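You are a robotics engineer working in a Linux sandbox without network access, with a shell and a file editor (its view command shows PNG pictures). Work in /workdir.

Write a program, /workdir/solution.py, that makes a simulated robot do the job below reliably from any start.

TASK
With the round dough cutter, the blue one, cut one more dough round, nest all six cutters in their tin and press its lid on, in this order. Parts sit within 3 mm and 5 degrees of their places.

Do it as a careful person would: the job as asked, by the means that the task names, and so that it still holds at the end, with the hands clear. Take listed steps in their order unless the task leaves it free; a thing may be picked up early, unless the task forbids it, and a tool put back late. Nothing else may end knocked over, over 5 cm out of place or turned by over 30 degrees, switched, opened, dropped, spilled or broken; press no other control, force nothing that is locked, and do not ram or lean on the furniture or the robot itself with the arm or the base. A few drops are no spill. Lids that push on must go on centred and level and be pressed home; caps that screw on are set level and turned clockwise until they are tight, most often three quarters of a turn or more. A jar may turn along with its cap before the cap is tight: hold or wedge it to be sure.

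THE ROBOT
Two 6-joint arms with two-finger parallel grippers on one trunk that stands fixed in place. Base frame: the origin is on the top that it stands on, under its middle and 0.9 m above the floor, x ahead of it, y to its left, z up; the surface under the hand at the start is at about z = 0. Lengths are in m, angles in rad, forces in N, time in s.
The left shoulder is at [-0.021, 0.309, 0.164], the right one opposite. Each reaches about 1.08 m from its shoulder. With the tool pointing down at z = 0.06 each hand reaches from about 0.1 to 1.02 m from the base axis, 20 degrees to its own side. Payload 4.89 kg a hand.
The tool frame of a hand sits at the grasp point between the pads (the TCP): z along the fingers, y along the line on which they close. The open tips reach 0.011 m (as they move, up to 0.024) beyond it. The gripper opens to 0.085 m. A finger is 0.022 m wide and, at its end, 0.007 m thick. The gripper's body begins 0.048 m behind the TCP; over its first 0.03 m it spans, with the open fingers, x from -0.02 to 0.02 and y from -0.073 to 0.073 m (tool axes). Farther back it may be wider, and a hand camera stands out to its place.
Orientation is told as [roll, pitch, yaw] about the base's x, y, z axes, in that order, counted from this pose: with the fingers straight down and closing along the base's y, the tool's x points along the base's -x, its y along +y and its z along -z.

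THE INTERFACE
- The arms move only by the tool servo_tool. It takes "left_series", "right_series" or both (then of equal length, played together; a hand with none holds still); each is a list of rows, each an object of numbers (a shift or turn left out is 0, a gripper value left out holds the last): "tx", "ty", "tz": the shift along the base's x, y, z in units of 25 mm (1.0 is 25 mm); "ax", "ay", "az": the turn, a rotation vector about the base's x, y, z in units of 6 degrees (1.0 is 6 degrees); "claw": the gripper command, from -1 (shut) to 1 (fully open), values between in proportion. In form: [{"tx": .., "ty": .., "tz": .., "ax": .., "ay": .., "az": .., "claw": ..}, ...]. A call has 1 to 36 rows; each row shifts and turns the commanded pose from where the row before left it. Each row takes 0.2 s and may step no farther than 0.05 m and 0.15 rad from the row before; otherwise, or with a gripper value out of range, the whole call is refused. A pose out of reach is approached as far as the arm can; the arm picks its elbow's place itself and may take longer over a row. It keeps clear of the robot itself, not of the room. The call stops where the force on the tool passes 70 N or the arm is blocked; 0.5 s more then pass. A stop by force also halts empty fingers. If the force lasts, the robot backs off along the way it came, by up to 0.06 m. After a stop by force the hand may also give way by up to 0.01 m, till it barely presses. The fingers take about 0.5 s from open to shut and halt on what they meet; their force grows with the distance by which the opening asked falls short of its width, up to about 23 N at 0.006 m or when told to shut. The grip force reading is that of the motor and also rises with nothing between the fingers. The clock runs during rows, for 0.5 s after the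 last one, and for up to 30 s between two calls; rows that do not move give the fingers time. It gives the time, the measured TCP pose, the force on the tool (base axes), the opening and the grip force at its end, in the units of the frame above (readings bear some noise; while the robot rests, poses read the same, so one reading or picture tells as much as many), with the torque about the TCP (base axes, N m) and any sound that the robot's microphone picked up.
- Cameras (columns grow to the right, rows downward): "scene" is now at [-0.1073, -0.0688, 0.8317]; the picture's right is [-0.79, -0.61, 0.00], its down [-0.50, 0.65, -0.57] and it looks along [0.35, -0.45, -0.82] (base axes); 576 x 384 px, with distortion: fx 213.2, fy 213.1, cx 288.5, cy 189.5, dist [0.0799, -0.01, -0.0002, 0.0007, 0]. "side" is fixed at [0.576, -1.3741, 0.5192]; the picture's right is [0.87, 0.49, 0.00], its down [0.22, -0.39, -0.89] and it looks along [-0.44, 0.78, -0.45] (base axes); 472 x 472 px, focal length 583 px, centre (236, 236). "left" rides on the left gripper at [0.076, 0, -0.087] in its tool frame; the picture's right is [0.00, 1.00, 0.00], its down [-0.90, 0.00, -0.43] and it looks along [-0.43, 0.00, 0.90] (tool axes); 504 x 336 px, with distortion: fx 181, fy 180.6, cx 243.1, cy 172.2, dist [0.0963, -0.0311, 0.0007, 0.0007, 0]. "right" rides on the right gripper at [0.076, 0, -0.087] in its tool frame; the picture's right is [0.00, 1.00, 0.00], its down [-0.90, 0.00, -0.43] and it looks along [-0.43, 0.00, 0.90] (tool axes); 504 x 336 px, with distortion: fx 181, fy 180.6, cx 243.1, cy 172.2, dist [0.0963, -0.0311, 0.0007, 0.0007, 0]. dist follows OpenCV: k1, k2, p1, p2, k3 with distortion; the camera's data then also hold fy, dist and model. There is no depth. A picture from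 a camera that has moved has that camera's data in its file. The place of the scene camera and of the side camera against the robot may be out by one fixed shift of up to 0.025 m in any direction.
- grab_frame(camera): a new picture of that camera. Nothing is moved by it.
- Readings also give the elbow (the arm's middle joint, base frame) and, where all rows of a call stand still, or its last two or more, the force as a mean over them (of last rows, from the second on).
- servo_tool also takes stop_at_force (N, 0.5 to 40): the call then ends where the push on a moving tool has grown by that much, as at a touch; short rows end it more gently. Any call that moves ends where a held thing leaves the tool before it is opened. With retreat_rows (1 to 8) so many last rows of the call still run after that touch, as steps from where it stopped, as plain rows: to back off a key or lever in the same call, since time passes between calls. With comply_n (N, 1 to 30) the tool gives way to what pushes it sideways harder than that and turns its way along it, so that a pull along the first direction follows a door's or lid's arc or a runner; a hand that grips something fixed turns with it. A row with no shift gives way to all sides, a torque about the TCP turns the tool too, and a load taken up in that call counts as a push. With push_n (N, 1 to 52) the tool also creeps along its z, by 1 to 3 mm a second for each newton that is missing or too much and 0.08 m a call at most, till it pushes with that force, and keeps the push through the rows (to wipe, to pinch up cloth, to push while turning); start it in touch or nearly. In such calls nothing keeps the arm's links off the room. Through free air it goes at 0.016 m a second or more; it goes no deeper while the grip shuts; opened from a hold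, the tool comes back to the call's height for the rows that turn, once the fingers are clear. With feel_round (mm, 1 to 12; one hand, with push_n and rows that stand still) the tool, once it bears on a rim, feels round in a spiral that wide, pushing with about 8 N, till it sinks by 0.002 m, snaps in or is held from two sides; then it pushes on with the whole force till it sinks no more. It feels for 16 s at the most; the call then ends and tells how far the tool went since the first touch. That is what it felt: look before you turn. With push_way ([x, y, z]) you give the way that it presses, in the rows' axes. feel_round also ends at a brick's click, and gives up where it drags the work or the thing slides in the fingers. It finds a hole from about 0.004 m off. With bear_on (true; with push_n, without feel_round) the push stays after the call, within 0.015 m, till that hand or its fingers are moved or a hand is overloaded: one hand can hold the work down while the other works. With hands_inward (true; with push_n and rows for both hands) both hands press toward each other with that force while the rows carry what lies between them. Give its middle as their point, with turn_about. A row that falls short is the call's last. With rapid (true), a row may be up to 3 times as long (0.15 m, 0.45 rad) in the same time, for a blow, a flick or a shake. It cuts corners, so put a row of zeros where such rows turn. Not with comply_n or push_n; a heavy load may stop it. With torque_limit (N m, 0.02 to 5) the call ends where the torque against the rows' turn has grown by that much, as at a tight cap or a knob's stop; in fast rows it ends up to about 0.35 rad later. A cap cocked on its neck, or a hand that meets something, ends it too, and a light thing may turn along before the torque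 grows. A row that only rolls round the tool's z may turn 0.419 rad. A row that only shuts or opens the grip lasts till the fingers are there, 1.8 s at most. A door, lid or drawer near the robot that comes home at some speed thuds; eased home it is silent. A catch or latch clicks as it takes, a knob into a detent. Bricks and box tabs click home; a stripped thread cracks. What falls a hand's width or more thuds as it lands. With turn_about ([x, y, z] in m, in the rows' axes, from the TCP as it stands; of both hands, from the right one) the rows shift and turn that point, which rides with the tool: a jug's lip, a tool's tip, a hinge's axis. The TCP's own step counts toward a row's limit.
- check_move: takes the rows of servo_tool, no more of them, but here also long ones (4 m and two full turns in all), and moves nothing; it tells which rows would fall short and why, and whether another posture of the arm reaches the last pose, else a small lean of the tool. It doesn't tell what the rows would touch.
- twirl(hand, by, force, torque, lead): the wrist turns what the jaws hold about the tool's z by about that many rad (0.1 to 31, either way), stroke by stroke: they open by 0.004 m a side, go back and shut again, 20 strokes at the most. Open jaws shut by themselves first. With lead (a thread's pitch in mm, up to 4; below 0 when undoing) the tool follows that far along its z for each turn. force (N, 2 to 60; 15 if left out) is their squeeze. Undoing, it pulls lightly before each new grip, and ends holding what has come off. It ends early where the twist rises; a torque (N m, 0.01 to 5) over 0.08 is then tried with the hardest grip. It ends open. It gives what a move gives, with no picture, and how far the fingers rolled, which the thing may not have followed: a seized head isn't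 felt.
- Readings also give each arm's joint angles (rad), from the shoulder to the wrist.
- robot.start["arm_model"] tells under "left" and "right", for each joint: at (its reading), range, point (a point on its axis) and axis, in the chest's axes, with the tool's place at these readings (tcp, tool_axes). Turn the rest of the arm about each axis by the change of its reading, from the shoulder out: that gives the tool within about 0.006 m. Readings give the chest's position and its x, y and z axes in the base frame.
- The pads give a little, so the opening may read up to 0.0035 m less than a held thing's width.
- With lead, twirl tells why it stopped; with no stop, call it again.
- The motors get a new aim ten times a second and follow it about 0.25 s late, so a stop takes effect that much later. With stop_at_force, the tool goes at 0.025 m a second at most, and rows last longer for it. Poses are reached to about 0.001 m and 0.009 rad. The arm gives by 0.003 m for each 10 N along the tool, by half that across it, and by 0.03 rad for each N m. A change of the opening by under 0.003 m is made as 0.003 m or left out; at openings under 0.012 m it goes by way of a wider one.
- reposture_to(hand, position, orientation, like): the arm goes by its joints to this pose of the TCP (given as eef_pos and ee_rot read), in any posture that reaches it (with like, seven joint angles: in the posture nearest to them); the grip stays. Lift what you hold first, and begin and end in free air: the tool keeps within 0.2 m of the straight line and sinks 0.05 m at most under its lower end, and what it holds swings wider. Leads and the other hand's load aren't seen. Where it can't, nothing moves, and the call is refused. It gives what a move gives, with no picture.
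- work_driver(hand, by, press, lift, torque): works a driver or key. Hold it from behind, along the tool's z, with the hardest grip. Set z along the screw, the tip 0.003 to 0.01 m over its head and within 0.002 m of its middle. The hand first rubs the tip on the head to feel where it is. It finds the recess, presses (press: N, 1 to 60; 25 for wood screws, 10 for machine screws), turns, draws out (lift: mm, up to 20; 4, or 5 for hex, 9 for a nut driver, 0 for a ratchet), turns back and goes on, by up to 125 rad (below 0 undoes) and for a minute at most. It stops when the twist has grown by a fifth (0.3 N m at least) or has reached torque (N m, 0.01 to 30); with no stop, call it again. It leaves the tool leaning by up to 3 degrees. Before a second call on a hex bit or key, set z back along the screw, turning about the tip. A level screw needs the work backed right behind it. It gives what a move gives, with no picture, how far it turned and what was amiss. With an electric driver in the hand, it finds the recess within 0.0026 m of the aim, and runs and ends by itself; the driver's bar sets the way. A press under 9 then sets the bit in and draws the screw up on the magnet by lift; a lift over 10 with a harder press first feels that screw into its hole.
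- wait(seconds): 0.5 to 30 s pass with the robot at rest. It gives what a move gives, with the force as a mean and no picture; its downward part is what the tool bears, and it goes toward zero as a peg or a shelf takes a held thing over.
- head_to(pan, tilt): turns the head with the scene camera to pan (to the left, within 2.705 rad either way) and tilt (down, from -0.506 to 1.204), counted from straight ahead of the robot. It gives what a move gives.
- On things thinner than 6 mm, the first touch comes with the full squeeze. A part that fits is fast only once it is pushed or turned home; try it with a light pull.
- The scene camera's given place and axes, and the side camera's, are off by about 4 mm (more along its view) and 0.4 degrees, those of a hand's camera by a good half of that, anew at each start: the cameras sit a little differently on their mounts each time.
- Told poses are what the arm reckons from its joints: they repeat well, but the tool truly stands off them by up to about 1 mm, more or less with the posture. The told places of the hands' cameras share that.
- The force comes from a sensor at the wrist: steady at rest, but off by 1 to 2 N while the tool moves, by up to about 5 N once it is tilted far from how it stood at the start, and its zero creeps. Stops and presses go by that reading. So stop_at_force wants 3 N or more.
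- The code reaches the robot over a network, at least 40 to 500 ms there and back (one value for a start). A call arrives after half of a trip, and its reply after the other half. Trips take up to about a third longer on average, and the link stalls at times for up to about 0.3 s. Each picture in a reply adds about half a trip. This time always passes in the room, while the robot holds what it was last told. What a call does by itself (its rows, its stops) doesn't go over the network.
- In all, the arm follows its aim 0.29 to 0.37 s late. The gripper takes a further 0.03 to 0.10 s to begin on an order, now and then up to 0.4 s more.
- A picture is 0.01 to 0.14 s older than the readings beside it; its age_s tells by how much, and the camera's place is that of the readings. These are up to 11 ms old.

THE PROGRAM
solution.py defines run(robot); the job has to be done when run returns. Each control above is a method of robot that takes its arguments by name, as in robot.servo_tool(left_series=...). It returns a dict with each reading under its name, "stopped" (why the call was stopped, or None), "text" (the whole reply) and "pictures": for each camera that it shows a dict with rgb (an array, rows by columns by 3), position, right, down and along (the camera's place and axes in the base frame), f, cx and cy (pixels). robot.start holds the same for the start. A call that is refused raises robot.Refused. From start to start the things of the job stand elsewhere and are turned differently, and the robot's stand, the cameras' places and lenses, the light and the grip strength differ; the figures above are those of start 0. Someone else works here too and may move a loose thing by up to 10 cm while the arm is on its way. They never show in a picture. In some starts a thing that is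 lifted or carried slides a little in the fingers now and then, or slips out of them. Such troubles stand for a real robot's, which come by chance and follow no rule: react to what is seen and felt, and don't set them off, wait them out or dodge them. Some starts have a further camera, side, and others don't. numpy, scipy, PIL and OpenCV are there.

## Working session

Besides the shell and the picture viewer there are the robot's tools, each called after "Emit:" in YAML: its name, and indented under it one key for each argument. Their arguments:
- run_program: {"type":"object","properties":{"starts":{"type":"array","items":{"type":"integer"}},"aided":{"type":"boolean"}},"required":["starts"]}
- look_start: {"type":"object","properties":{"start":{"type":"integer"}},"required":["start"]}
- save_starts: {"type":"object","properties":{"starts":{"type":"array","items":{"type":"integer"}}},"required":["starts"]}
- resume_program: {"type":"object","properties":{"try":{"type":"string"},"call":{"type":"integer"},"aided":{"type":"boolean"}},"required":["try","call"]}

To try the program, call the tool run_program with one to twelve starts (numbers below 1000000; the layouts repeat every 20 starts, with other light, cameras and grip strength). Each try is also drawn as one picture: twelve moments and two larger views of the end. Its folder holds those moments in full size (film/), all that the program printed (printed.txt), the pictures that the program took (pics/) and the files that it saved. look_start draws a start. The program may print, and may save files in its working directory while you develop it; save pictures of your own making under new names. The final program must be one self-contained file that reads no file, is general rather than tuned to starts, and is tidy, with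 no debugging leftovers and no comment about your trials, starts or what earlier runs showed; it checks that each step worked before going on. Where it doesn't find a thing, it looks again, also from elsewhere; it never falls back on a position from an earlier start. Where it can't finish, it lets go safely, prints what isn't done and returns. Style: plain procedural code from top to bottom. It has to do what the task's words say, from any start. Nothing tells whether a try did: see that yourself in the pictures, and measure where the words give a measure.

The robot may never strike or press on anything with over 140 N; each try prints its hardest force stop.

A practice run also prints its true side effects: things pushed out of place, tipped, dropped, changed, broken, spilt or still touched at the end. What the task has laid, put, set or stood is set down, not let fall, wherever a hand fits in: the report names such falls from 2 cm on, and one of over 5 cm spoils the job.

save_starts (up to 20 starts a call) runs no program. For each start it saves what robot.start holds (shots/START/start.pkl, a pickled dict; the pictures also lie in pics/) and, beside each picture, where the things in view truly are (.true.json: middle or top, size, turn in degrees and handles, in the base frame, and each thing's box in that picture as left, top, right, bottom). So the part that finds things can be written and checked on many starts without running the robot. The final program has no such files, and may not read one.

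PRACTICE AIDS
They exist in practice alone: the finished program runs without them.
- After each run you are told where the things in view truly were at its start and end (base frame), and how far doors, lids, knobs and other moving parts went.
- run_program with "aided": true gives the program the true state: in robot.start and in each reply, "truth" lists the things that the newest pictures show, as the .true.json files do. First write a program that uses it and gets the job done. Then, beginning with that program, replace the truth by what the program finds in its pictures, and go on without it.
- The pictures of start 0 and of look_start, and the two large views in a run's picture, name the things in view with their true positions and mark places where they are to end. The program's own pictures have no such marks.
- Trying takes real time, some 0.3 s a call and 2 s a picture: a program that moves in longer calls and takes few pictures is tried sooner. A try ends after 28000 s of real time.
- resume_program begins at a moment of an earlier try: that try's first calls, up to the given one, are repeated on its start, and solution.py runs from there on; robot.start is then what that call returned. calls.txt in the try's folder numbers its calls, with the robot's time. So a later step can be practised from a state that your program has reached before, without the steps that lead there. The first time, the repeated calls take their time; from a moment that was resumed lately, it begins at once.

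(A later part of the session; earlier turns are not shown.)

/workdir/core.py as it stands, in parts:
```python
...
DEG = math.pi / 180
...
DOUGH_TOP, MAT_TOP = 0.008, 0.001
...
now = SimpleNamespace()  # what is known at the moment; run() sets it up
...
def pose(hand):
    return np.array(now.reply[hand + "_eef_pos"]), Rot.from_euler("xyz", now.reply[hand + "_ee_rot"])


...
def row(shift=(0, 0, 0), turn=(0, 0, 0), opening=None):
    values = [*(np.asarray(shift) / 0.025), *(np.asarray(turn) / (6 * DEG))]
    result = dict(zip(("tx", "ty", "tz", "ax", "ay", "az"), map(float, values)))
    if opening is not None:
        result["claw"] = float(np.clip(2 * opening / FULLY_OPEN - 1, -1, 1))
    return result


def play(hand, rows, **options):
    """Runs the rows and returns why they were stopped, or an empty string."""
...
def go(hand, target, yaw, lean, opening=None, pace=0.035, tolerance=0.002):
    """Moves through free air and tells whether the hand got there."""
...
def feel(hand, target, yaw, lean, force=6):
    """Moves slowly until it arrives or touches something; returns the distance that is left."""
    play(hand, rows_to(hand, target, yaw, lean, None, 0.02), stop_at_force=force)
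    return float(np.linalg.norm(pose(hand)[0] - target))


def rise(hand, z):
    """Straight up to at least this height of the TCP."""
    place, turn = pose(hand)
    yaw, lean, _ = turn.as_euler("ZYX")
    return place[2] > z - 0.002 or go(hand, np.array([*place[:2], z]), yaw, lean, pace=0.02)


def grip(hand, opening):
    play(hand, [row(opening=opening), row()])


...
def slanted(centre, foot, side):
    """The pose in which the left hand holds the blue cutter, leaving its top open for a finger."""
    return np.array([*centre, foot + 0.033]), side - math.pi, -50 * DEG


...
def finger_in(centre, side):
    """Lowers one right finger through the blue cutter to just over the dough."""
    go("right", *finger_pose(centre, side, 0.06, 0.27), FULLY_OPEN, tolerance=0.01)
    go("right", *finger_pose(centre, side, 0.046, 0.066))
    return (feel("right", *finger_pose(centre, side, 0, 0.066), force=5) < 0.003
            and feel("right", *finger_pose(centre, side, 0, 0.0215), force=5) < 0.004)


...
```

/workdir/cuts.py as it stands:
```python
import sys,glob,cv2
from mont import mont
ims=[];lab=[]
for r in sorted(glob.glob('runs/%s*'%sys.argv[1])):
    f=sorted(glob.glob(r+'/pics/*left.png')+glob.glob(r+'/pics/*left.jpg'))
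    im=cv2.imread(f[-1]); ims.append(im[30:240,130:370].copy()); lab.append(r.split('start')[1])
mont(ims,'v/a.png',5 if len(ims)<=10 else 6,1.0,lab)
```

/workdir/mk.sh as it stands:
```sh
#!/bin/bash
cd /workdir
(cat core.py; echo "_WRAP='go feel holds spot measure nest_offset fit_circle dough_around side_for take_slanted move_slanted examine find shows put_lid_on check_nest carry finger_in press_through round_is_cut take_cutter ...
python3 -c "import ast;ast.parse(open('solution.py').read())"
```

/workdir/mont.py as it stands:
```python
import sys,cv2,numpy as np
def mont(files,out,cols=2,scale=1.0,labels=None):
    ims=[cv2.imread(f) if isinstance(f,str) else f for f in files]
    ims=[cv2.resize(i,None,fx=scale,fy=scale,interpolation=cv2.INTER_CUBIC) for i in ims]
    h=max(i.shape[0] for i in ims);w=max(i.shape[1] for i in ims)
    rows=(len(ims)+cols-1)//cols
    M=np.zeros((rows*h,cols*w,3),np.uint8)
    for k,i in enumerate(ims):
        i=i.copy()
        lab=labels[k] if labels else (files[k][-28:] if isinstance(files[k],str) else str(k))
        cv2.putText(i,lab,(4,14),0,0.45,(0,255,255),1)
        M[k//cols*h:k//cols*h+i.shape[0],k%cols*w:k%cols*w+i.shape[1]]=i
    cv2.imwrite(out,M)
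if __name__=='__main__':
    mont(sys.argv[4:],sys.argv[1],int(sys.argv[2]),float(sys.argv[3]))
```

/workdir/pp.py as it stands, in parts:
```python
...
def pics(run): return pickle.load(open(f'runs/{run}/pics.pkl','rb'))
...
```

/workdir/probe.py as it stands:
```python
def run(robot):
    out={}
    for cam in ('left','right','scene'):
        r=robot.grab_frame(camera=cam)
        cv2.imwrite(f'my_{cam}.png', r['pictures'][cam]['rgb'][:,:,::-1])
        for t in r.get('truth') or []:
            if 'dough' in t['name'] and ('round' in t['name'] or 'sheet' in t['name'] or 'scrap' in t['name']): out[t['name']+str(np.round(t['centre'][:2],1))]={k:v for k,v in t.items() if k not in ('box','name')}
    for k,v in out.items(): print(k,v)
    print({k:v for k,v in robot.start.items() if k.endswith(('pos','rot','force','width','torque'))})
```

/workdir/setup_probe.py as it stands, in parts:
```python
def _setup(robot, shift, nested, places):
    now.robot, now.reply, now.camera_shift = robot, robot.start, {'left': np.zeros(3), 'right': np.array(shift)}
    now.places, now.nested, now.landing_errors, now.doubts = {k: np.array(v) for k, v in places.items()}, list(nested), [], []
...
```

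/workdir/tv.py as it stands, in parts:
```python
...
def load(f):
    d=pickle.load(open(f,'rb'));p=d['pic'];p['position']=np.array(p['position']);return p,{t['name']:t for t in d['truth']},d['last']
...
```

```bash
cd /workdir && python3 - <<'E'
import cv2
from mont import mont
ims=[cv2.imread(f'runs/041_start302/my_{c}.png') for c in ('left','right')]
ims=[ims[0][0:220,100:400].copy(), ims[1][20:240,200:500].copy()]
mont(ims,'v/a.png',2,2.5,['left','right'])
E
python3 - <<'E'
import pickle,glob,numpy as np
for r in sorted(glob.glob('/workdir/runs/03[89]_*')+glob.glob('/workdir/runs/040_*')):
    try: P=pickle.load(open(r+'/pics.pkl','rb'))
    except Exception: continue
    L=[p for p in P if p['cam']=='left']
    p=L[-1]
    if not p['truth']: continue
    print(r[-8:],[(t['name'][6:],t['centre'],t.get('top_z')) for t in p['truth'] if t['name'].startswith('dough')])
E
```

```text
start138 [('sheet', [0.391, -0.265, 0.005], 0.009), ('round', [0.275, -0.303, 0.006], 0.015), ('scrap', [0.254, -0.344, 0.004], 0.007), ('round', [0.285, -0.363, 0.005], 0.009)]
start139 [('sheet', [0.389, -0.265, 0.005], 0.009), ('round', [0.274, -0.304, 0.006], 0.015), ('round', [0.284, -0.364, 0.005], 0.009), ('scrap', [0.252, -0.345, 0.004], 0.007)]
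start140 [('sheet', [0.395, -0.264, 0.005], 0.01), ('round', [0.285, -0.299, 0.005], 0.009), ('scrap', [0.265, -0.337, 0.004], 0.007), ('round', [0.293, -0.358, 0.005], 0.009)]
start141 [('sheet', [0.389, -0.265, 0.005], 0.009), ('round', [0.274, -0.304, 0.006], 0.014), ('round', [0.284, -0.364, 0.005], 0.009), ('scrap', [0.252, -0.345, 0.004], 0.007)]
start142 [('sheet', [0.389, -0.166, 0.005], 0.009), ('round', [0.274, -0.204, 0.006], 0.015), ('scrap', [0.252, -0.245, 0.004], 0.007), ('round', [0.284, -0.264, 0.005], 0.009)]
start143 [('sheet', [0.389, -0.266, 0.005], 0.009), ('round', [0.274, -0.304, 0.006], 0.015), ('round', [0.284, -0.364, 0.005], 0.009), ('scrap', [0.253, -0.345, 0.004], 0.007)]
start144 [('sheet', [0.389, -0.266, 0.005], 0.009), ('round', [0.273, -0.304, 0.006], 0.015), ('scrap', [0.252, -0.345, 0.004], 0.007), ('round', [0.284, -0.364, 0.005], 0.009)]
start145 [('sheet', [0.389, -0.265, 0.005], 0.017), ('round', [0.274, -0.304, 0.006], 0.014), ('round', [0.284, -0.364, 0.005], 0.009), ('scrap', [0.252, -0.345, 0.004], 0.007)]
start146 [('sheet', [0.389, -0.265, 0.005], 0.009), ('round', [0.274, -0.304, 0.006], 0.015), ('round', [0.284, -0.364, 0.005], 0.009), ('scrap', [0.252, -0.345, 0.004], 0.007)]
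start147 [('sheet', [0.389, -0.266, 0.005], 0.009), ('round', [0.274, -0.304, 0.006], 0.015), ('round', [0.284, -0.364, 0.005], 0.009), ('scrap', [0.253, -0.345, 0.004], 0.007)]
start148 [('sheet', [0.389, -0.266, 0.005], 0.009), ('round', [0.273, -0.304, 0.006], 0.015), ('round', [0.284, -0.364, 0.005], 0.009), ('scrap', [0.252, -0.345, 0.004], 0.007)]
start149 [('sheet', [0.391, -0.315, 0.005], 0.009), ('round', [0.277, -0.352, 0.006], 0.014), ('round', [0.286, -0.412, 0.005], 0.009), ('scrap', [0.255, -0.393, 0.004], 0.007)]
start300 [('sheet', [0.393, -0.264, 0.005], 0.009), ('round', [0.278, -0.301, 0.006], 0.015), ('scrap', [0.256, -0.342, 0.004], 0.007), ('round', [0.286, -0.361, 0.005], 0.009)]
start301 [('sheet', [0.389, -0.266, 0.005], 0.01), ('round', [0.273, -0.304, 0.006], 0.014), ('round', [0.284, -0.364, 0.005], 0.009), ('scrap', [0.252, -0.345, 0.004], 0.007)]
start302 [('sheet', [0.388, -0.18, 0.005], 0.043), ('round', [0.273, -0.206, 0.006], 0.014), ('scrap', [0.252, -0.245, 0.004], 0.007), ('round', [0.286, -0.267, 0.005], 0.009)]
start303 [('sheet', [0.389, -0.266, 0.005], 0.009), ('round', [0.274, -0.304, 0.006], 0.015), ('round', [0.284, -0.364, 0.005], 0.009), ('scrap', [0.253, -0.345, 0.004], 0.007)]
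start304 [('sheet', [0.395, -0.264, 0.005], 0.009), ('round', [0.279, -0.3, 0.006], 0.015), ('scrap', [0.257, -0.341, 0.004], 0.007), ('round', [0.287, -0.36, 0.005], 0.009)]
start305 [('sheet', [0.387, -0.266, 0.005], 0.013), ('round', [0.272, -0.305, 0.006], 0.014), ('round', [0.283, -0.364, 0.005], 0.009), ('scrap', [0.252, -0.345, 0.004], 0.007)]
start306 [('sheet', [0.394, -0.264, 0.005], 0.009), ('round', [0.279, -0.3, 0.005], 0.009), ('round', [0.288, -0.361, 0.005], 0.009), ('scrap', [0.257, -0.341, 0.004], 0.007)]
start307 [('sheet', [0.389, -0.266, 0.005], 0.009), ('round', [0.274, -0.304, 0.006], 0.015), ('round', [0.284, -0.364, 0.005], 0.009), ('scrap', [0.252, -0.345, 0.004], 0.007)]
start308 [('sheet', [0.393, -0.264, 0.005], 0.009), ('round', [0.279, -0.301, 0.006], 0.014), ('scrap', [0.257, -0.342, 0.004], 0.007), ('round', [0.287, -0.361, 0.005], 0.009)]
start309 [('sheet', [0.398, -0.312, 0.005], 0.01), ('round', [0.283, -0.347, 0.005], 0.009), ('scrap', [0.26, -0.388, 0.004], 0.007), ('round', [0.291, -0.408, 0.005], 0.009)]
start313 [('sheet', [0.389, -0.166, 0.005], 0.009), ('round', [0.274, -0.204, 0.006], 0.015), ('round', [0.284, -0.264, 0.005], 0.009), ('scrap', [0.252, -0.245, 0.004], 0.007)]
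start315 [('sheet', [0.389, -0.166, 0.005], 0.009), ('round', [0.274, -0.204, 0.006], 0.015), ('scrap', [0.252, -0.245, 0.004], 0.007), ('round', [0.284, -0.264, 0.005], 0.009)]
```

View /workdir/v/a.png

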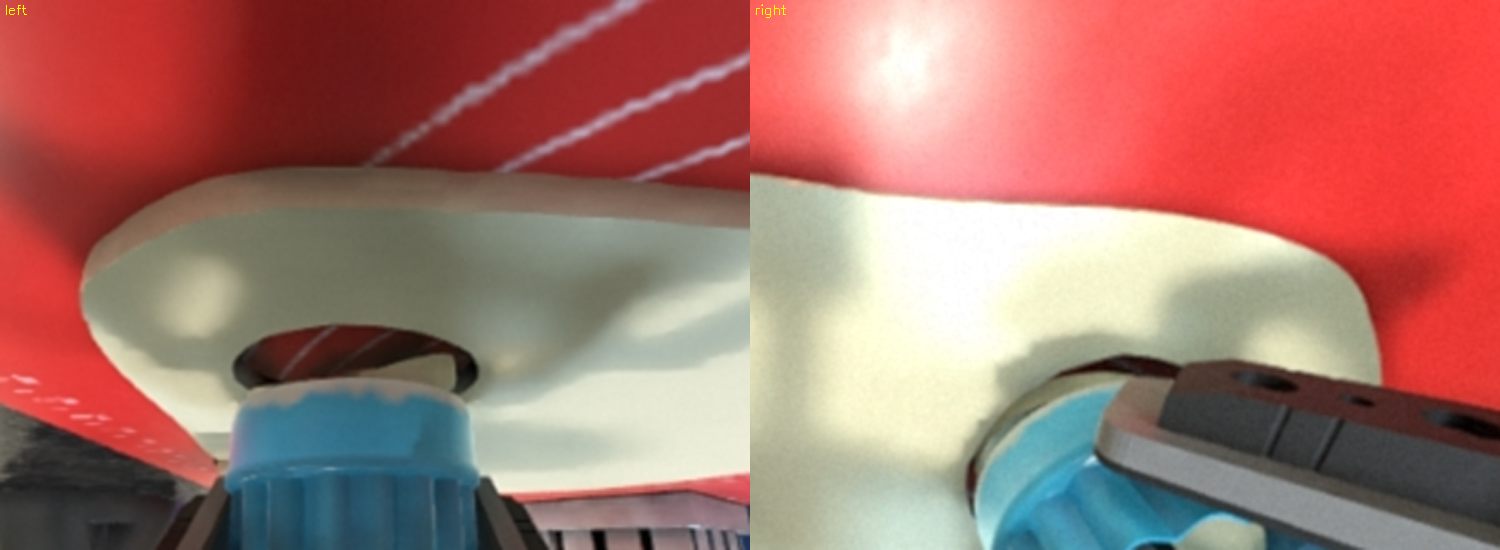

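```bash
cd /workdir && cat > cutprobe.py <<'E'
_ims=[]
def _snap(label,cam='left'):
    r=now.robot.grab_frame(camera=cam)
    im=r['pictures'][cam]['rgb'][:,:,::-1]
    im=(im[30:200,140:360] if cam=='left' else im[60:230,250:470]).copy()
    T={t['name']:t for t in r.get('truth') or []}
    c=T.get('round dough cutter',{})
    s=T.get('dough sheet',{})
    print(label,'sheet',s.get('centre'),s.get('top_z'),'cutter',c.get('centre'),c.get('tilt'),c.get('foot_top_z'),'L',now.reply['left_eef_pos'],now.reply['left_force'],'R',now.reply['right_force'])
    cv2.putText(im,label,(2,12),0,0.45,(0,255,255),1); _ims.append(im)
    rows=[np.hstack(_ims[k:k+5]+[im*0]*(5-len(_ims[k:k+5]))) for k in range(0,len(_ims),5)]
    cv2.imwrite('my.png',np.vstack(rows))
E
cat setup_probe.py cutprobe.py > probe.py; cat >> probe.py <<'E'
def _probe(robot):
    _setup(robot,(0,0,0),[],{})
    c,side=np.array([0.3227,-0.0742]),math.pi/2
    _snap('in')
    feel('left',*slanted(c,-0.009,side),force=18); _snap('18')
    for z in (0.003,0.006,0.009,0.012,0.015,0.019):
        go('left',*slanted(c,z,side),pace=0.008); _snap(str(z))
_run=_probe
E
./mk.sh probe.py
```

```text
(no output)
```

Emit:
resume_program:
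  try: "040_start302"
  call: 64
  aided: true

```text
start 302: the program ran to its end; ended at 137 s after 15 calls; force stops 0; side effects: cutter is still touched; dough sheet is still touched; picture: runs/042_start302/film.png
truly, at the start (base frame, m): round dough cutter middle [0.217, -0.413, 0.018], turned -105.0 degrees; dough sheet middle [0.389, -0.166, 0.004]; cutter tin middle [0.183, -0.588, 0.022], turned -92.0 degrees; giant dough cutter middle [0.012, -0.66, 0.017], turned 120.0 degrees; wide dough cutter middle [0.162, -0.715, 0.017], turned -90.0 degrees; large dough cutter middle [0.269, -0.775, 0.017], turned -21.0 degrees; small dough cutter middle [0.307, -0.64, 0.017], turned -106.0 degrees; tiny dough cutter middle [0.352, -0.55, 0.017], turned 74.0 degrees; cutter tin lid middle [0.056, -0.883, 0.019], turned -126.0 degrees; kitchen scale tare button middle [0.234, -1.025, 0.019], slid to -0.0 (shut 0.0, open 0.002); silicone baking mat middle [0.45, -0.15, 0.0], its own corners [[0.199, 0.2, 0.0], [0.198, -0.5, 0.0], [0.701, -0.5, 0.0], [0.702, 0.2, 0.0]], 99% lying open; kitchen scale middle [0.32, -0.97, 0.009], turned -90.0 degrees; artificial mandarin plant middle [0.568, -0.418, 0.119], turned -40.0 degrees; dough round middle [0.274, -0.204, 0.006]; mug middle [0.51, -0.885, 0.048], turned -150.0 degrees; dough round middle [0.284, -0.264, 0.005]
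truly, at the end (base frame, m): round dough cutter middle [0.323, -0.073, 0.038], turned -79.0 degrees; dough sheet middle [0.389, -0.166, 0.005]; cutter tin middle [0.183, -0.588, 0.022], turned -92.0 degrees; giant dough cutter middle [0.012, -0.66, 0.017], turned 120.0 degrees; wide dough cutter middle [0.162, -0.715, 0.017], turned -90.0 degrees; large dough cutter middle [0.269, -0.775, 0.017], turned -21.0 degrees; small dough cutter middle [0.307, -0.64, 0.017], turned -106.0 degrees; tiny dough cutter middle [0.352, -0.55, 0.017], turned 74.0 degrees; cutter tin lid middle [0.056, -0.883, 0.019], turned -126.0 degrees; dough round middle [0.273, -0.204, 0.006]; silicone baking mat middle [0.449, -0.151, 0.0], its own corners [[0.198, 0.198, 0.0], [0.199, -0.5, 0.0], [0.701, -0.5, 0.0], [0.699, 0.199, 0.0]], 99% lying open; dough scrap middle [0.252, -0.245, 0.004]; dough round middle [0.284, -0.264, 0.005]; rolling pin middle [0.43, 0.29, 0.028], turned 2.0 degrees; artificial mandarin plant middle [0.568, -0.418, 0.119], turned -40.0 degrees
truly, parts that move: kitchen scale tare button slides from 0 (shut) to 2 (open) mm: -0 at the start, -0 to -0 on the way, -0 at the end
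in sheet [0.389, -0.166, 0.005] 0.008 cutter [0.323, -0.072, 0.025] 0 [0.008, 0.043] L [0.3227, -0.0735, 0.041] [-0.1, -1.4, -1.1] R [-0.3, 0.5, 0.3]
18 sheet [0.389, -0.166, 0.005] 0.022 cutter [0.324, -0.072, 0.02] 1 [0.002, 0.038] L [0.3238, -0.0731, 0.0349] [0.8, -1.1, -0.2] R [-0.2, 0.7, 0.2]
0.003 sheet [0.389, -0.166, 0.005] 0.023 cutter [0.322, -0.073, 0.021] 1 [0.003, 0.039] L [0.322, -0.0747, 0.0354] [0.3, -0.3, -0.3] R [-0.1, 0.4, 0.3]
0.006 sheet [0.389, -0.166, 0.005] 0.027 cutter [0.323, -0.073, 0.024] 1 [0.006, 0.042] L [0.3226, -0.0747, 0.0391] [-0.9, -0.9, -0.7] R [0.1, 0.4, 0.4]
0.009 sheet [0.389, -0.166, 0.005] 0.02 cutter [0.323, -0.073, 0.027] 1 [0.009, 0.045] L [0.3227, -0.0746, 0.042] [0.3, -1.8, -1.7] R [-0.3, 0.7, 0.7]
0.012 sheet [0.389, -0.166, 0.005] 0.022 cutter [0.323, -0.073, 0.03] 1 [0.012, 0.047] L [0.3226, -0.0744, 0.0447] [-0.2, -1.2, -1.8] R [-0.2, 0.4, 0.3]
0.015 sheet [0.389, -0.166, 0.005] 0.024 cutter [0.323, -0.072, 0.033] 1 [0.015, 0.051] L [0.3232, -0.0734, 0.0479] [-0.5, -1.7, -1.6] R [-0.1, 0.4, 0.4]
0.019 sheet [0.389, -0.166, 0.005] 0.025 cutter [0.323, -0.073, 0.038] 1 [0.02, 0.056] L [0.3227, -0.0744, 0.0527] [-0.2, -1.1, -2.2] R [-0.5, 0.4, 0.6]
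```

```bash
cd /workdir && python3 -c "
import cv2
cv2.imwrite('v/a.png',cv2.resize(cv2.imread('runs/042_start302/my.png'),None,fx=1.4,fy=1.4))"
```

```text
(no output)
```

View /workdir/v/a.png

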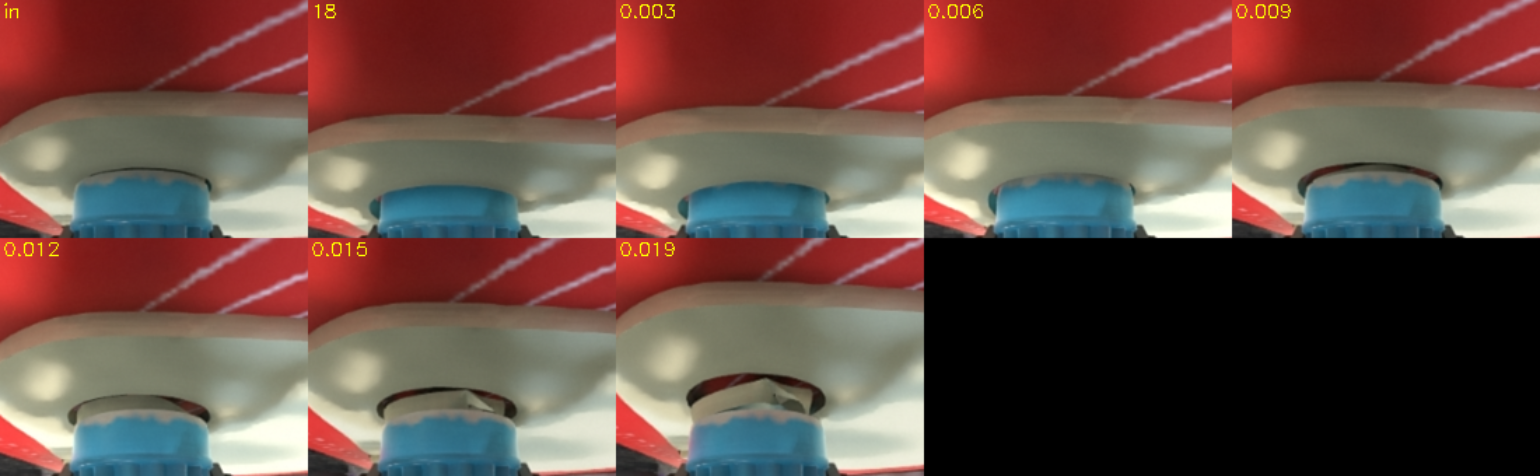

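```bash
cd /workdir && for r in 040_start313 040_start315 040_start306 040_start305 038_start145 038_start142; do grep -h "finger_in" runs/$r/log.txt | sed "s/^/$r /"; done
cat setup_probe.py cutprobe.py > probe.py; cat >> probe.py <<'E'
def _probe(robot):
    _setup(robot,(0,0,0),[],{})
    c,side=pose('left')[0][:2],pose('left')[1].as_euler('ZYX')[0]+math.pi
    _snap('in')
    feel('left',*slanted(c,-0.009,side),force=18); _snap('18')
    for z in (0.006,0.012,0.019):
        go('left',*slanted(c,z,side),pace=0.008); _snap(str(z))
_run=_probe
E
./mk.sh probe.py
```

```text
040_start313 [38 c19 p4] finger_in [0.3031, -0.1286] 1.9199 -> True 
040_start315 [67 c38 p7] finger_in [0.3271, -0.0787] 1.5708 -> True 
040_start306 [36 c19 p4] finger_in [0.3077, -0.2338] 1.9199 -> True 
040_start305 [37 c19 p4] finger_in [0.3087, -0.2286] 1.7453 -> True 
038_start145 [42 c18 p4] finger_in [0.3083, -0.2307] 1.7453 -> True 
038_start142 [76 c44 p7] finger_in [0.3249, -0.0739] 1.5708 -> True 
```

Emit:
resume_program:
  try: "040_start315"
  call: 38
  aided: true

```text
start 315: the program ran to its end; ended at 73 s after 9 calls; force stops 0; side effects: cutter is still touched; dough sheet is still touched; picture: runs/043_start315/film.png
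truly, at the start (base frame, m): round dough cutter middle [0.281, -0.374, 0.018], turned -163.0 degrees; dough sheet middle [0.389, -0.166, 0.004]; cutter tin middle [0.192, -0.582, 0.022], turned -87.0 degrees; giant dough cutter middle [0.004, -0.654, 0.017], turned -160.0 degrees; wide dough cutter middle [0.167, -0.718, 0.017], turned -97.0 degrees; large dough cutter middle [0.289, -0.777, 0.017], turned 88.0 degrees; small dough cutter middle [0.306, -0.595, 0.017], turned -5.0 degrees; tiny dough cutter middle [0.365, -0.578, 0.017], turned -169.0 degrees; cutter tin lid middle [0.045, -0.893, 0.019], turned 133.0 degrees; kitchen scale tare button middle [0.234, -1.025, 0.019], slid to -0.0 (shut 0.0, open 0.002); kitchen scale middle [0.32, -0.97, 0.009], turned -90.0 degrees; silicone baking mat middle [0.45, -0.15, 0.0], its own corners [[0.199, 0.2, 0.0], [0.198, -0.5, 0.0], [0.701, -0.5, 0.0], [0.702, 0.2, 0.0]], 99% lying open; dough round middle [0.274, -0.204, 0.006]; dough scrap middle [0.252, -0.245, 0.004]; dough round middle [0.284, -0.264, 0.005]; mug middle [0.51, -0.885, 0.048], turned -150.0 degrees
truly, at the end (base frame, m): round dough cutter middle [0.328, -0.077, 0.036], turned 165.0 degrees; dough sheet middle [0.389, -0.166, 0.005]; cutter tin middle [0.192, -0.582, 0.022], turned -87.0 degrees; giant dough cutter middle [0.004, -0.654, 0.017], turned -160.0 degrees; wide dough cutter middle [0.167, -0.718, 0.017], turned -97.0 degrees; large dough cutter middle [0.289, -0.777, 0.017], turned 88.0 degrees; small dough cutter middle [0.306, -0.595, 0.017], turned -5.0 degrees; tiny dough cutter middle [0.365, -0.578, 0.017], turned -169.0 degrees; cutter tin lid middle [0.045, -0.893, 0.019], turned 133.0 degrees; dough round middle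 [0.274, -0.204, 0.006]; silicone baking mat middle [0.45, -0.15, 0.0], its own corners [[0.199, 0.2, 0.0], [0.198, -0.5, 0.0], [0.701, -0.5, 0.0], [0.702, 0.2, 0.0]], 99% lying open; dough scrap middle [0.252, -0.245, 0.004]; dough round middle [0.284, -0.264, 0.005]; rolling pin middle [0.43, 0.29, 0.028], turned 2.0 degrees; artificial mandarin plant middle [0.569, -0.418, 0.119], turned -40.0 degrees
truly, parts that move: kitchen scale tare button slides from 0 (shut) to 2 (open) mm: -0 at the start, -0 to -0 on the way, -0 at the end
in sheet [0.389, -0.166, 0.005] 0.008 cutter [0.327, -0.077, 0.024] 2 [0.006, 0.043] L [0.3271, -0.0786, 0.0408] [-0.6, -1.0, -0.7] R [-0.2, 0.5, 0.4]
18 sheet [0.389, -0.166, 0.005] 0.017 cutter [0.328, -0.076, 0.018] 1 [0.0, 0.035] L [0.3277, -0.0783, 0.0344] [-0.4, -0.1, 1.4] R [-0.2, 0.7, 0.3]
0.006 sheet [0.389, -0.166, 0.005] 0.022 cutter [0.326, -0.076, 0.022] 1 [0.004, 0.04] L [0.3261, -0.0784, 0.0384] [-0.2, -0.6, -1.6] R [0.0, 0.4, 0.8]
0.012 sheet [0.389, -0.166, 0.005] 0.019 cutter [0.327, -0.077, 0.028] 2 [0.01, 0.047] L [0.3269, -0.0791, 0.0446] [-0.6, -0.4, -1.7] R [0.0, 0.7, 0.2]
0.019 sheet [0.389, -0.166, 0.005] 0.02 cutter [0.328, -0.077, 0.036] 2 [0.018, 0.054] L [0.3276, -0.0785, 0.0524] [-0.6, -0.3, -1.6] R [0.3, 0.8, 0.6]
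```

Emit:
resume_program:
  try: "040_start305"
  call: 19
  aided: true

```text
start 305: the program ran to its end; ended at 43 s after 9 calls; force stops 0; side effects: cutter is still touched; picture: runs/044_start305/film.png
truly, at the start (base frame, m): round dough cutter middle [0.309, -0.228, 0.025], turned -88.0 degrees; dough sheet middle [0.389, -0.266, 0.004]; cutter tin middle [0.188, -0.675, 0.022], turned -90.0 degrees; giant dough cutter middle [0.023, -0.631, 0.017], turned 42.0 degrees; wide dough cutter middle [0.162, -0.815, 0.017], turned -90.0 degrees; large dough cutter middle [0.281, -0.879, 0.017], turned -28.0 degrees; small dough cutter middle [0.296, -0.767, 0.017], turned -60.0 degrees; tiny dough cutter middle [0.307, -0.691, 0.017], turned -80.0 degrees; cutter tin lid middle [0.079, -0.982, 0.019], turned 176.0 degrees; silicone baking mat middle [0.45, -0.25, 0.0], its own corners [[0.199, 0.1, 0.0], [0.199, -0.6, 0.0], [0.702, -0.6, 0.0], [0.702, 0.1, 0.0]], 99% lying open; serving plate middle [0.45, -0.83, 0.01], turned -90.0 degrees; mug middle [0.51, -0.985, 0.048], turned -150.0 degrees; kitchen scale middle [0.32, -1.07, 0.009], turned -90.0 degrees; rolling pin middle [0.43, 0.19, 0.028], turned 2.0 degrees; measuring jug middle [0.64, -0.815, 0.073], turned -120.0 degrees; kitchen scale tare button middle [0.234, -1.125, 0.019], slid to -0.0 (shut 0.0, open 0.002)
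truly, at the end (base frame, m): round dough cutter middle [0.309, -0.228, 0.038], turned -88.0 degrees; dough sheet middle [0.389, -0.266, 0.005]; cutter tin middle [0.188, -0.675, 0.022], turned -90.0 degrees; giant dough cutter middle [0.023, -0.631, 0.017], turned 42.0 degrees; wide dough cutter middle [0.162, -0.815, 0.017], turned -90.0 degrees; large dough cutter middle [0.281, -0.879, 0.017], turned -28.0 degrees; small dough cutter middle [0.296, -0.767, 0.017], turned -60.0 degrees; tiny dough cutter middle [0.307, -0.691, 0.017], turned -80.0 degrees; cutter tin lid middle [0.079, -0.982, 0.019], turned 176.0 degrees; dough round middle [0.273, -0.304, 0.006]; dough round middle [0.284, -0.364, 0.005]; dough scrap middle [0.252, -0.345, 0.004]; silicone baking mat middle [0.45, -0.25, 0.0], its own corners [[0.198, 0.1, 0.0], [0.198, -0.6, 0.0], [0.702, -0.6, 0.0], [0.702, 0.1, 0.0]], 99% lying open; artificial mandarin plant middle [0.569, -0.517, 0.119], turned -40.0 degrees; rolling pin middle [0.43, 0.19, 0.028], turned 2.0 degrees
truly, parts that move: kitchen scale tare button slides from 0 (shut) to 2 (open) mm: -0 at the start, -0 to -0 on the way, -0 at the end
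in sheet [0.389, -0.266, 0.004] 0.008 cutter [0.309, -0.228, 0.025] 0 [0.008, 0.042] L [0.3086, -0.2278, 0.0409] [0.2, -1.5, 0.1] R [0.6, -0.1, 0.6]
18 sheet [0.389, -0.266, 0.005] 0.009 cutter [0.308, -0.229, 0.017] 0 [0.0, 0.034] L [0.308, -0.2284, 0.032] [-1.3, -1.7, 1.7] R [0.1, -0.3, 0.6]
0.006 sheet [0.389, -0.266, 0.005] 0.016 cutter [0.309, -0.228, 0.024] 6 [0.004, 0.044] L [0.3093, -0.2278, 0.0386] [-0.7, -2.2, -0.5] R [-0.3, 0.9, 1.1]
0.012 sheet [0.389, -0.266, 0.005] 0.019 cutter [0.308, -0.228, 0.03] 5 [0.01, 0.05] L [0.3086, -0.2275, 0.0451] [0.1, -2.3, -0.6] R [-0.2, 0.5, 0.9]
0.019 sheet [0.389, -0.266, 0.005] 0.012 cutter [0.309, -0.228, 0.038] 5 [0.018, 0.058] L [0.3086, -0.2277, 0.0526] [-0.9, -1.1, 0.0] R [0.4, -0.2, 0.7]
```

```bash
cd /workdir && cat setup_probe.py cutprobe.py > probe.py; cat >> probe.py <<'E'
def _probe(robot):
    _setup(robot,(0,0,0),[],{})
    c,side=np.array([0.3227,-0.0742]),math.pi/2
    for f in (8,12,16,20,25,30,35):
        play('left',[row()]*6,push_n=f,push_way=[0,0,-1],bear_on=True); _snap('p%d'%f)
    for z in (0.012,0.019,0.026):
        go('left',*slanted(c,z,side),pace=0.008); _snap(str(z))
_run=_probe
E
./mk.sh probe.py
```

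```text
(no output)
```

Emit:
resume_program:
  try: "040_start302"
  call: 64
  aided: true

```text
start 302: the program ran to its end; ended at 151 s after 21 calls; force stops 0; side effects: cutter is still touched; picture: runs/045_start302/film.png
truly, at the start (base frame, m): round dough cutter middle [0.217, -0.413, 0.018], turned -105.0 degrees; dough sheet middle [0.389, -0.166, 0.004]; cutter tin middle [0.183, -0.588, 0.022], turned -92.0 degrees; giant dough cutter middle [0.012, -0.66, 0.017], turned 120.0 degrees; wide dough cutter middle [0.162, -0.715, 0.017], turned -90.0 degrees; large dough cutter middle [0.269, -0.775, 0.017], turned -21.0 degrees; small dough cutter middle [0.307, -0.64, 0.017], turned -106.0 degrees; tiny dough cutter middle [0.352, -0.55, 0.017], turned 74.0 degrees; cutter tin lid middle [0.056, -0.883, 0.019], turned -126.0 degrees; kitchen scale tare button middle [0.234, -1.025, 0.019], slid to -0.0 (shut 0.0, open 0.002); silicone baking mat middle [0.45, -0.15, 0.0], its own corners [[0.199, 0.2, 0.0], [0.198, -0.5, 0.0], [0.701, -0.5, 0.0], [0.702, 0.2, 0.0]], 99% lying open; kitchen scale middle [0.32, -0.97, 0.009], turned -90.0 degrees; artificial mandarin plant middle [0.568, -0.418, 0.119], turned -40.0 degrees; dough round middle [0.274, -0.204, 0.006]; mug middle [0.51, -0.885, 0.048], turned -150.0 degrees; dough round middle [0.284, -0.264, 0.005]
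truly, at the end (base frame, m): round dough cutter middle [0.323, -0.072, 0.044], turned -79.0 degrees; dough sheet middle [0.389, -0.166, 0.005]; cutter tin middle [0.183, -0.588, 0.022], turned -92.0 degrees; giant dough cutter middle [0.012, -0.66, 0.017], turned 120.0 degrees; wide dough cutter middle [0.162, -0.715, 0.017], turned -90.0 degrees; large dough cutter middle [0.269, -0.775, 0.017], turned -21.0 degrees; small dough cutter middle [0.307, -0.64, 0.017], turned -106.0 degrees; tiny dough cutter middle [0.352, -0.55, 0.017], turned 74.0 degrees; cutter tin lid middle [0.056, -0.883, 0.019], turned -126.0 degrees; dough round middle [0.274, -0.204, 0.006]; silicone baking mat middle [0.45, -0.15, 0.0], its own corners [[0.198, 0.198, 0.0], [0.199, -0.5, 0.0], [0.701, -0.5, 0.0], [0.7, 0.2, 0.0]], 99% lying open; dough scrap middle [0.252, -0.245, 0.004]; dough round middle [0.284, -0.264, 0.005]; rolling pin middle [0.43, 0.29, 0.028], turned 2.0 degrees; artificial mandarin plant middle [0.569, -0.418, 0.119], turned -40.0 degrees
truly, parts that move: kitchen scale tare button slides from 0 (shut) to 2 (open) mm: -0 at the start, -0 to -0 on the way, -0 at the end
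p8 sheet [0.389, -0.166, 0.005] 0.009 cutter [0.324, -0.072, 0.018] 0 [0.001, 0.035] L [0.3233, -0.0732, 0.034] [-0.1, -1.6, -1.2] R [-0.3, 0.4, 0.2]
p12 sheet [0.389, -0.166, 0.005] 0.017 cutter [0.325, -0.072, 0.017] 0 [0.0, 0.035] L [0.325, -0.0736, 0.0329] [4.3, -1.3, 12.7] R [-0.3, 0.5, 0.6]
p16 sheet [0.389, -0.166, 0.005] 0.017 cutter [0.325, -0.072, 0.017] 1 [0.0, 0.035] L [0.3245, -0.0735, 0.0327] [2.2, -2.6, 15.2] R [-0.4, 0.5, 0.4]
p20 sheet [0.389, -0.166, 0.005] 0.016 cutter [0.325, -0.072, 0.017] 0 [0.0, 0.034] L [0.3246, -0.0734, 0.0327] [2.1, -2.5, 20.8] R [0.1, 0.3, 0.4]
p25 sheet [0.389, -0.166, 0.005] 0.016 cutter [0.325, -0.072, 0.017] 0 [0.0, 0.034] L [0.3247, -0.0734, 0.0326] [2.0, -2.2, 26.4] R [0.6, -0.1, 0.4]
p30 sheet [0.389, -0.166, 0.005] 0.016 cutter [0.325, -0.072, 0.017] 0 [0.0, 0.034] L [0.3248, -0.0737, 0.0319] [1.0, -2.1, 28.5] R [0.4, 0.1, 0.2]
p35 sheet [0.389, -0.166, 0.005] 0.016 cutter [0.325, -0.072, 0.017] 0 [0.0, 0.034] L [0.3247, -0.0737, 0.0314] [-0.1, -2.8, 36.7] R [0.5, -0.1, 0.3]
0.012 sheet [0.389, -0.166, 0.005] 0.019 cutter [0.322, -0.073, 0.029] 2 [0.011, 0.047] L [0.3219, -0.0744, 0.0434] [-0.1, -1.8, -2.0] R [-0.3, 0.3, 0.3]
0.019 sheet [0.389, -0.166, 0.005] 0.01 cutter [0.323, -0.073, 0.038] 2 [0.02, 0.056] L [0.3233, -0.0745, 0.0528] [-0.4, -1.5, -1.8] R [-0.2, 0.4, 0.2]
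0.026 sheet [0.389, -0.166, 0.005] 0.01 cutter [0.323, -0.072, 0.044] 2 [0.026, 0.062] L [0.3224, -0.0736, 0.0583] [0.1, -1.6, -1.8] R [-0.1, 0.4, 0.2]
```

```bash
cd /workdir && python3 cuts.py 040; grep -h -B1 round_is_cut runs/040_*/log.txt | grep fit_circle | cut -c1-120
```

```text
[158 c79 p11] fit_circle [0.3227, -0.0742] 0.0080 0.0290 0.0012 -> ([0.3181, -0.0753],0.0261,0.4667) 
[65 c33 p5] fit_circle [0.3077, -0.2338] 0.0080 0.0290 0.0012 -> ([0.3076, -0.2336],0.0247,0.8111) 
```

View /workdir/v/a.png

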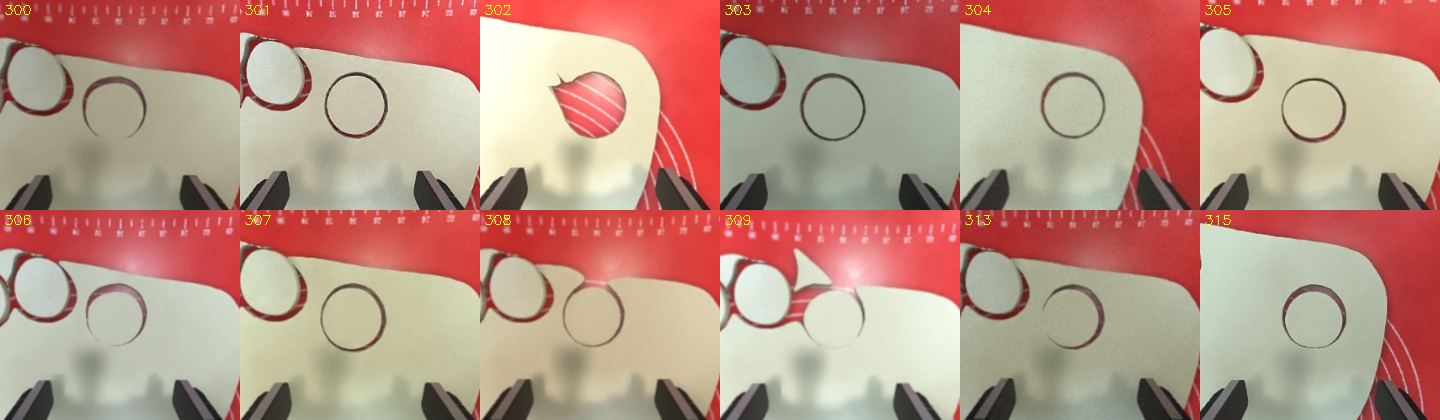

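```bash
cd /workdir && grep -v fit_circle runs/040_start309/log.txt | head -24 | cut -c1-150
cat setup_probe.py cutprobe.py > probe.py; cat >> probe.py <<'E'
def _probe(robot):
    _setup(robot,(0,0,0),[],{})
    c,side=np.array([0.3062,-0.2843]),110*DEG
    _snap('over')
    feel('left',*slanted(c,DOUGH_TOP,side)); _snap('down')
    grip('left',0); _snap('grip')
    finger_in(c,side); _snap('in')
    feel('left',*slanted(c,-0.009,side),force=18); _snap('18')
    for z in (0.019,):
        go('left',*slanted(c,z,side),pace=0.008); _snap(str(z))
    rise('right',0.071); _snap('out')
_run=_probe
E
./mk.sh probe.py
```

```text
[7 c3 p1] spot round [0.36, -0.27] 0.3000 -> ([0.306, -0.286],0.8182) 
[10 c6 p2] spot round [0.306, -0.286] 0.1300 -> ([0.306, -0.284],0.9642) 
[10 c6 p2] measure round [0.306, -0.284] -> [0.3062, -0.2842] err [4.2, -2.2]
[10 c7 p3] measure round [0.3062, -0.2842] -> [0.3062, -0.2843] err [4.2, -2.3]
[10 c7 p3] examine left round [0.306, -0.286] -> [0.3062, -0.2843] 
[10 c7 p3] find left round -> [0.3062, -0.2843] 
[10 c7 p3] dough_around [0.3062, -0.2843] 0.0040 0.0160 -> 1.0000 
[10 c7 p3] dough_around [0.3062, -0.2843] 0.0372 0.0390 -> 1.0000 
[10 c7 p3] dough_around [0.3062, -0.2843] 0.0020 0.0200 -> 1.0000 
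[10 c8 p3] side_for [0.3062, -0.2843] -> 1.9199 
[17 c12 p4] shows round [0.3062, -0.2843] 0.0250 -> True 
[19 c13 p4] feel left [0.3062, -0.2843, 0.041] -1.2217 -0.8727 -> 0.0004 F [2.2, 1.6, 0.5] z 0.0409
[21 c14 p4] holds left 0.0600 -> True w 0.0597
[21 c14 p4] take_slanted [0.3062, -0.2843] 0.0080 1.9199 -> True 
[33 c17 p4] feel right [0.3247, -0.335, 0.066] 0.3491 0 -> 0.0004 F [0.3, 0.2, 0.2] z 0.0658
[35 c18 p4] feel right [0.3247, -0.335, 0.0215] 0.3491 0 -> 0.0009 F [0.6, 0.3, 0.4] z 0.0215
[35 c18 p4] finger_in [0.3062, -0.2843] 1.9199 -> True 
[35 c18 p4] holds left 0.0600 -> True w 0.0597
[35 c19 p4] STOP stopped in row 1 (left hand): the force on the tool changed by as much as was asked; the commanded pose now li
[37 c19 p4] feel left [0.3062, -0.2843, 0.024] -1.2217 -0.8727 -> 0.0097 F [0.5, 1.1, 2.8] z 0.0337
[37 c19 p4] press_through [0.3062, -0.2843] 1.9199 -> True 
[50 c25 p4] side_for [0.328, -0.522] -> 1.3963 
[51 c26 p4] holds left 0.0600 -> True w 0.0597
[54 c27 p4] holds left 0.0600 -> True w 0.0597
```

Emit:
resume_program:
  try: "040_start309"
  call: 12
  aided: true

```text
start 309: the program ran to its end; ended at 42 s after 17 calls; force stops 0; side effects: cutter is still touched; picture: runs/046_start309/film.png
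truly, at the start (base frame, m): round dough cutter middle [0.302, -0.282, 0.025], turned -83.0 degrees; dough sheet middle [0.389, -0.316, 0.004]; cutter tin middle [0.195, -0.728, 0.022], turned -86.0 degrees; giant dough cutter middle [0.019, -0.676, 0.017], turned -68.0 degrees; wide dough cutter middle [0.166, -0.878, 0.017], turned -89.0 degrees; large dough cutter middle [0.285, -0.962, 0.017], turned -12.0 degrees; small dough cutter middle [0.282, -0.842, 0.017], turned 6.0 degrees; tiny dough cutter middle [0.298, -0.68, 0.017], turned -103.0 degrees; cutter tin lid middle [0.08, -1.066, 0.019], turned 95.0 degrees; serving plate middle [0.45, -0.88, 0.01], turned -90.0 degrees; mug middle [0.51, -1.035, 0.048], turned -150.0 degrees; kitchen scale middle [0.32, -1.12, 0.009], turned -90.0 degrees; rolling pin middle [0.43, 0.14, 0.028], turned 2.0 degrees; measuring jug middle [0.64, -0.865, 0.073], turned -120.0 degrees; oil dish middle [0.79, -0.01, 0.023], turned -90.0 degrees; bag of flour middle [0.82, 0.14, 0.094], turned -85.0 degrees
truly, at the end (base frame, m): round dough cutter middle [0.305, -0.282, 0.036], turned -82.0 degrees; dough sheet middle [0.393, -0.314, 0.005]; cutter tin middle [0.195, -0.728, 0.022], turned -86.0 degrees; giant dough cutter middle [0.019, -0.676, 0.017], turned -68.0 degrees; wide dough cutter middle [0.166, -0.878, 0.017], turned -89.0 degrees; large dough cutter middle [0.285, -0.962, 0.017], turned -12.0 degrees; small dough cutter middle [0.282, -0.842, 0.017], turned 6.0 degrees; tiny dough cutter middle [0.298, -0.68, 0.017], turned -103.0 degrees; cutter tin lid middle [0.08, -1.066, 0.019], turned 95.0 degrees; dough round middle [0.278, -0.35, 0.006]; dough round middle [0.287, -0.41, 0.005]; dough scrap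 middle [0.256, -0.391, 0.004]; silicone baking mat middle [0.452, -0.299, 0.0], its own corners [[0.201, 0.047, 0.0], [0.198, -0.645, 0.0], [0.701, -0.65, 0.0], [0.702, 0.05, 0.0]], 99% lying open; artificial mandarin plant middle [0.568, -0.568, 0.119], turned -40.0 degrees; rolling pin middle [0.43, 0.14, 0.028], turned 2.0 degrees
over sheet [0.389, -0.316, 0.004] 0.008 cutter [0.302, -0.282, 0.025] 0 [0.008, 0.042] L [0.3057, -0.2844, 0.0907] [2.1, 1.1, 0.0] R [0.2, 0.3, 0.5]
down sheet [0.389, -0.316, 0.004] 0.008 cutter [0.302, -0.282, 0.025] 0 [0.008, 0.042] L [0.3069, -0.2845, 0.0411] [2.3, 1.3, 0.3] R [0.3, 0.3, 0.4]
grip sheet [0.392, -0.315, 0.005] 0.008 cutter [0.305, -0.282, 0.025] 1 [0.008, 0.043] L [0.3062, -0.2845, 0.0416] [-0.5, 0.3, 2.6] R [0.3, 0.3, 0.6]
in sheet [0.393, -0.315, 0.005] 0.008 cutter [0.305, -0.282, 0.025] 1 [0.008, 0.043] L [0.3063, -0.2845, 0.0416] [-0.5, 0.2, 2.5] R [0.1, 0.3, 0.2]
18 sheet [0.393, -0.314, 0.005] 0.015 cutter [0.305, -0.283, 0.018] 1 [0.0, 0.035] L [0.3068, -0.2857, 0.034] [0.3, 1.2, 2.8] R [-0.1, 0.3, 0.5]
0.019 sheet [0.393, -0.314, 0.005] 0.019 cutter [0.305, -0.282, 0.036] 1 [0.018, 0.054] L [0.3065, -0.2848, 0.0518] [2.1, 1.7, -0.1] R [0.2, 0.1, 0.2]
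out sheet [0.393, -0.314, 0.005] 0.019 cutter [0.305, -0.282, 0.036] 1 [0.018, 0.054] L [0.3065, -0.2847, 0.052] [2.0, 1.6, -0.1] R [0.0, 0.3, -0.2]
```

```bash
cd /workdir && cat setup_probe.py cutprobe.py > probe.py; cat >> probe.py <<'E'
def _probe(robot):
    _setup(robot,(0,0,0),[],{})
    c,side=np.array([0.3227,-0.0742]),math.pi/2
    for f in (10,24):
        play('left',[row()]*6,push_n=f,push_way=[0,0,-1]); _snap('p%d'%f)
    for z in (0.019,0.026,0.029,0.032,0.035,0.038,0.041):
        feel('left',*slanted(c,z,side),force=4); _snap(str(z))
    _snap('r','right')
_run=_probe
E
./mk.sh probe.py
```

```text
(no output)
```

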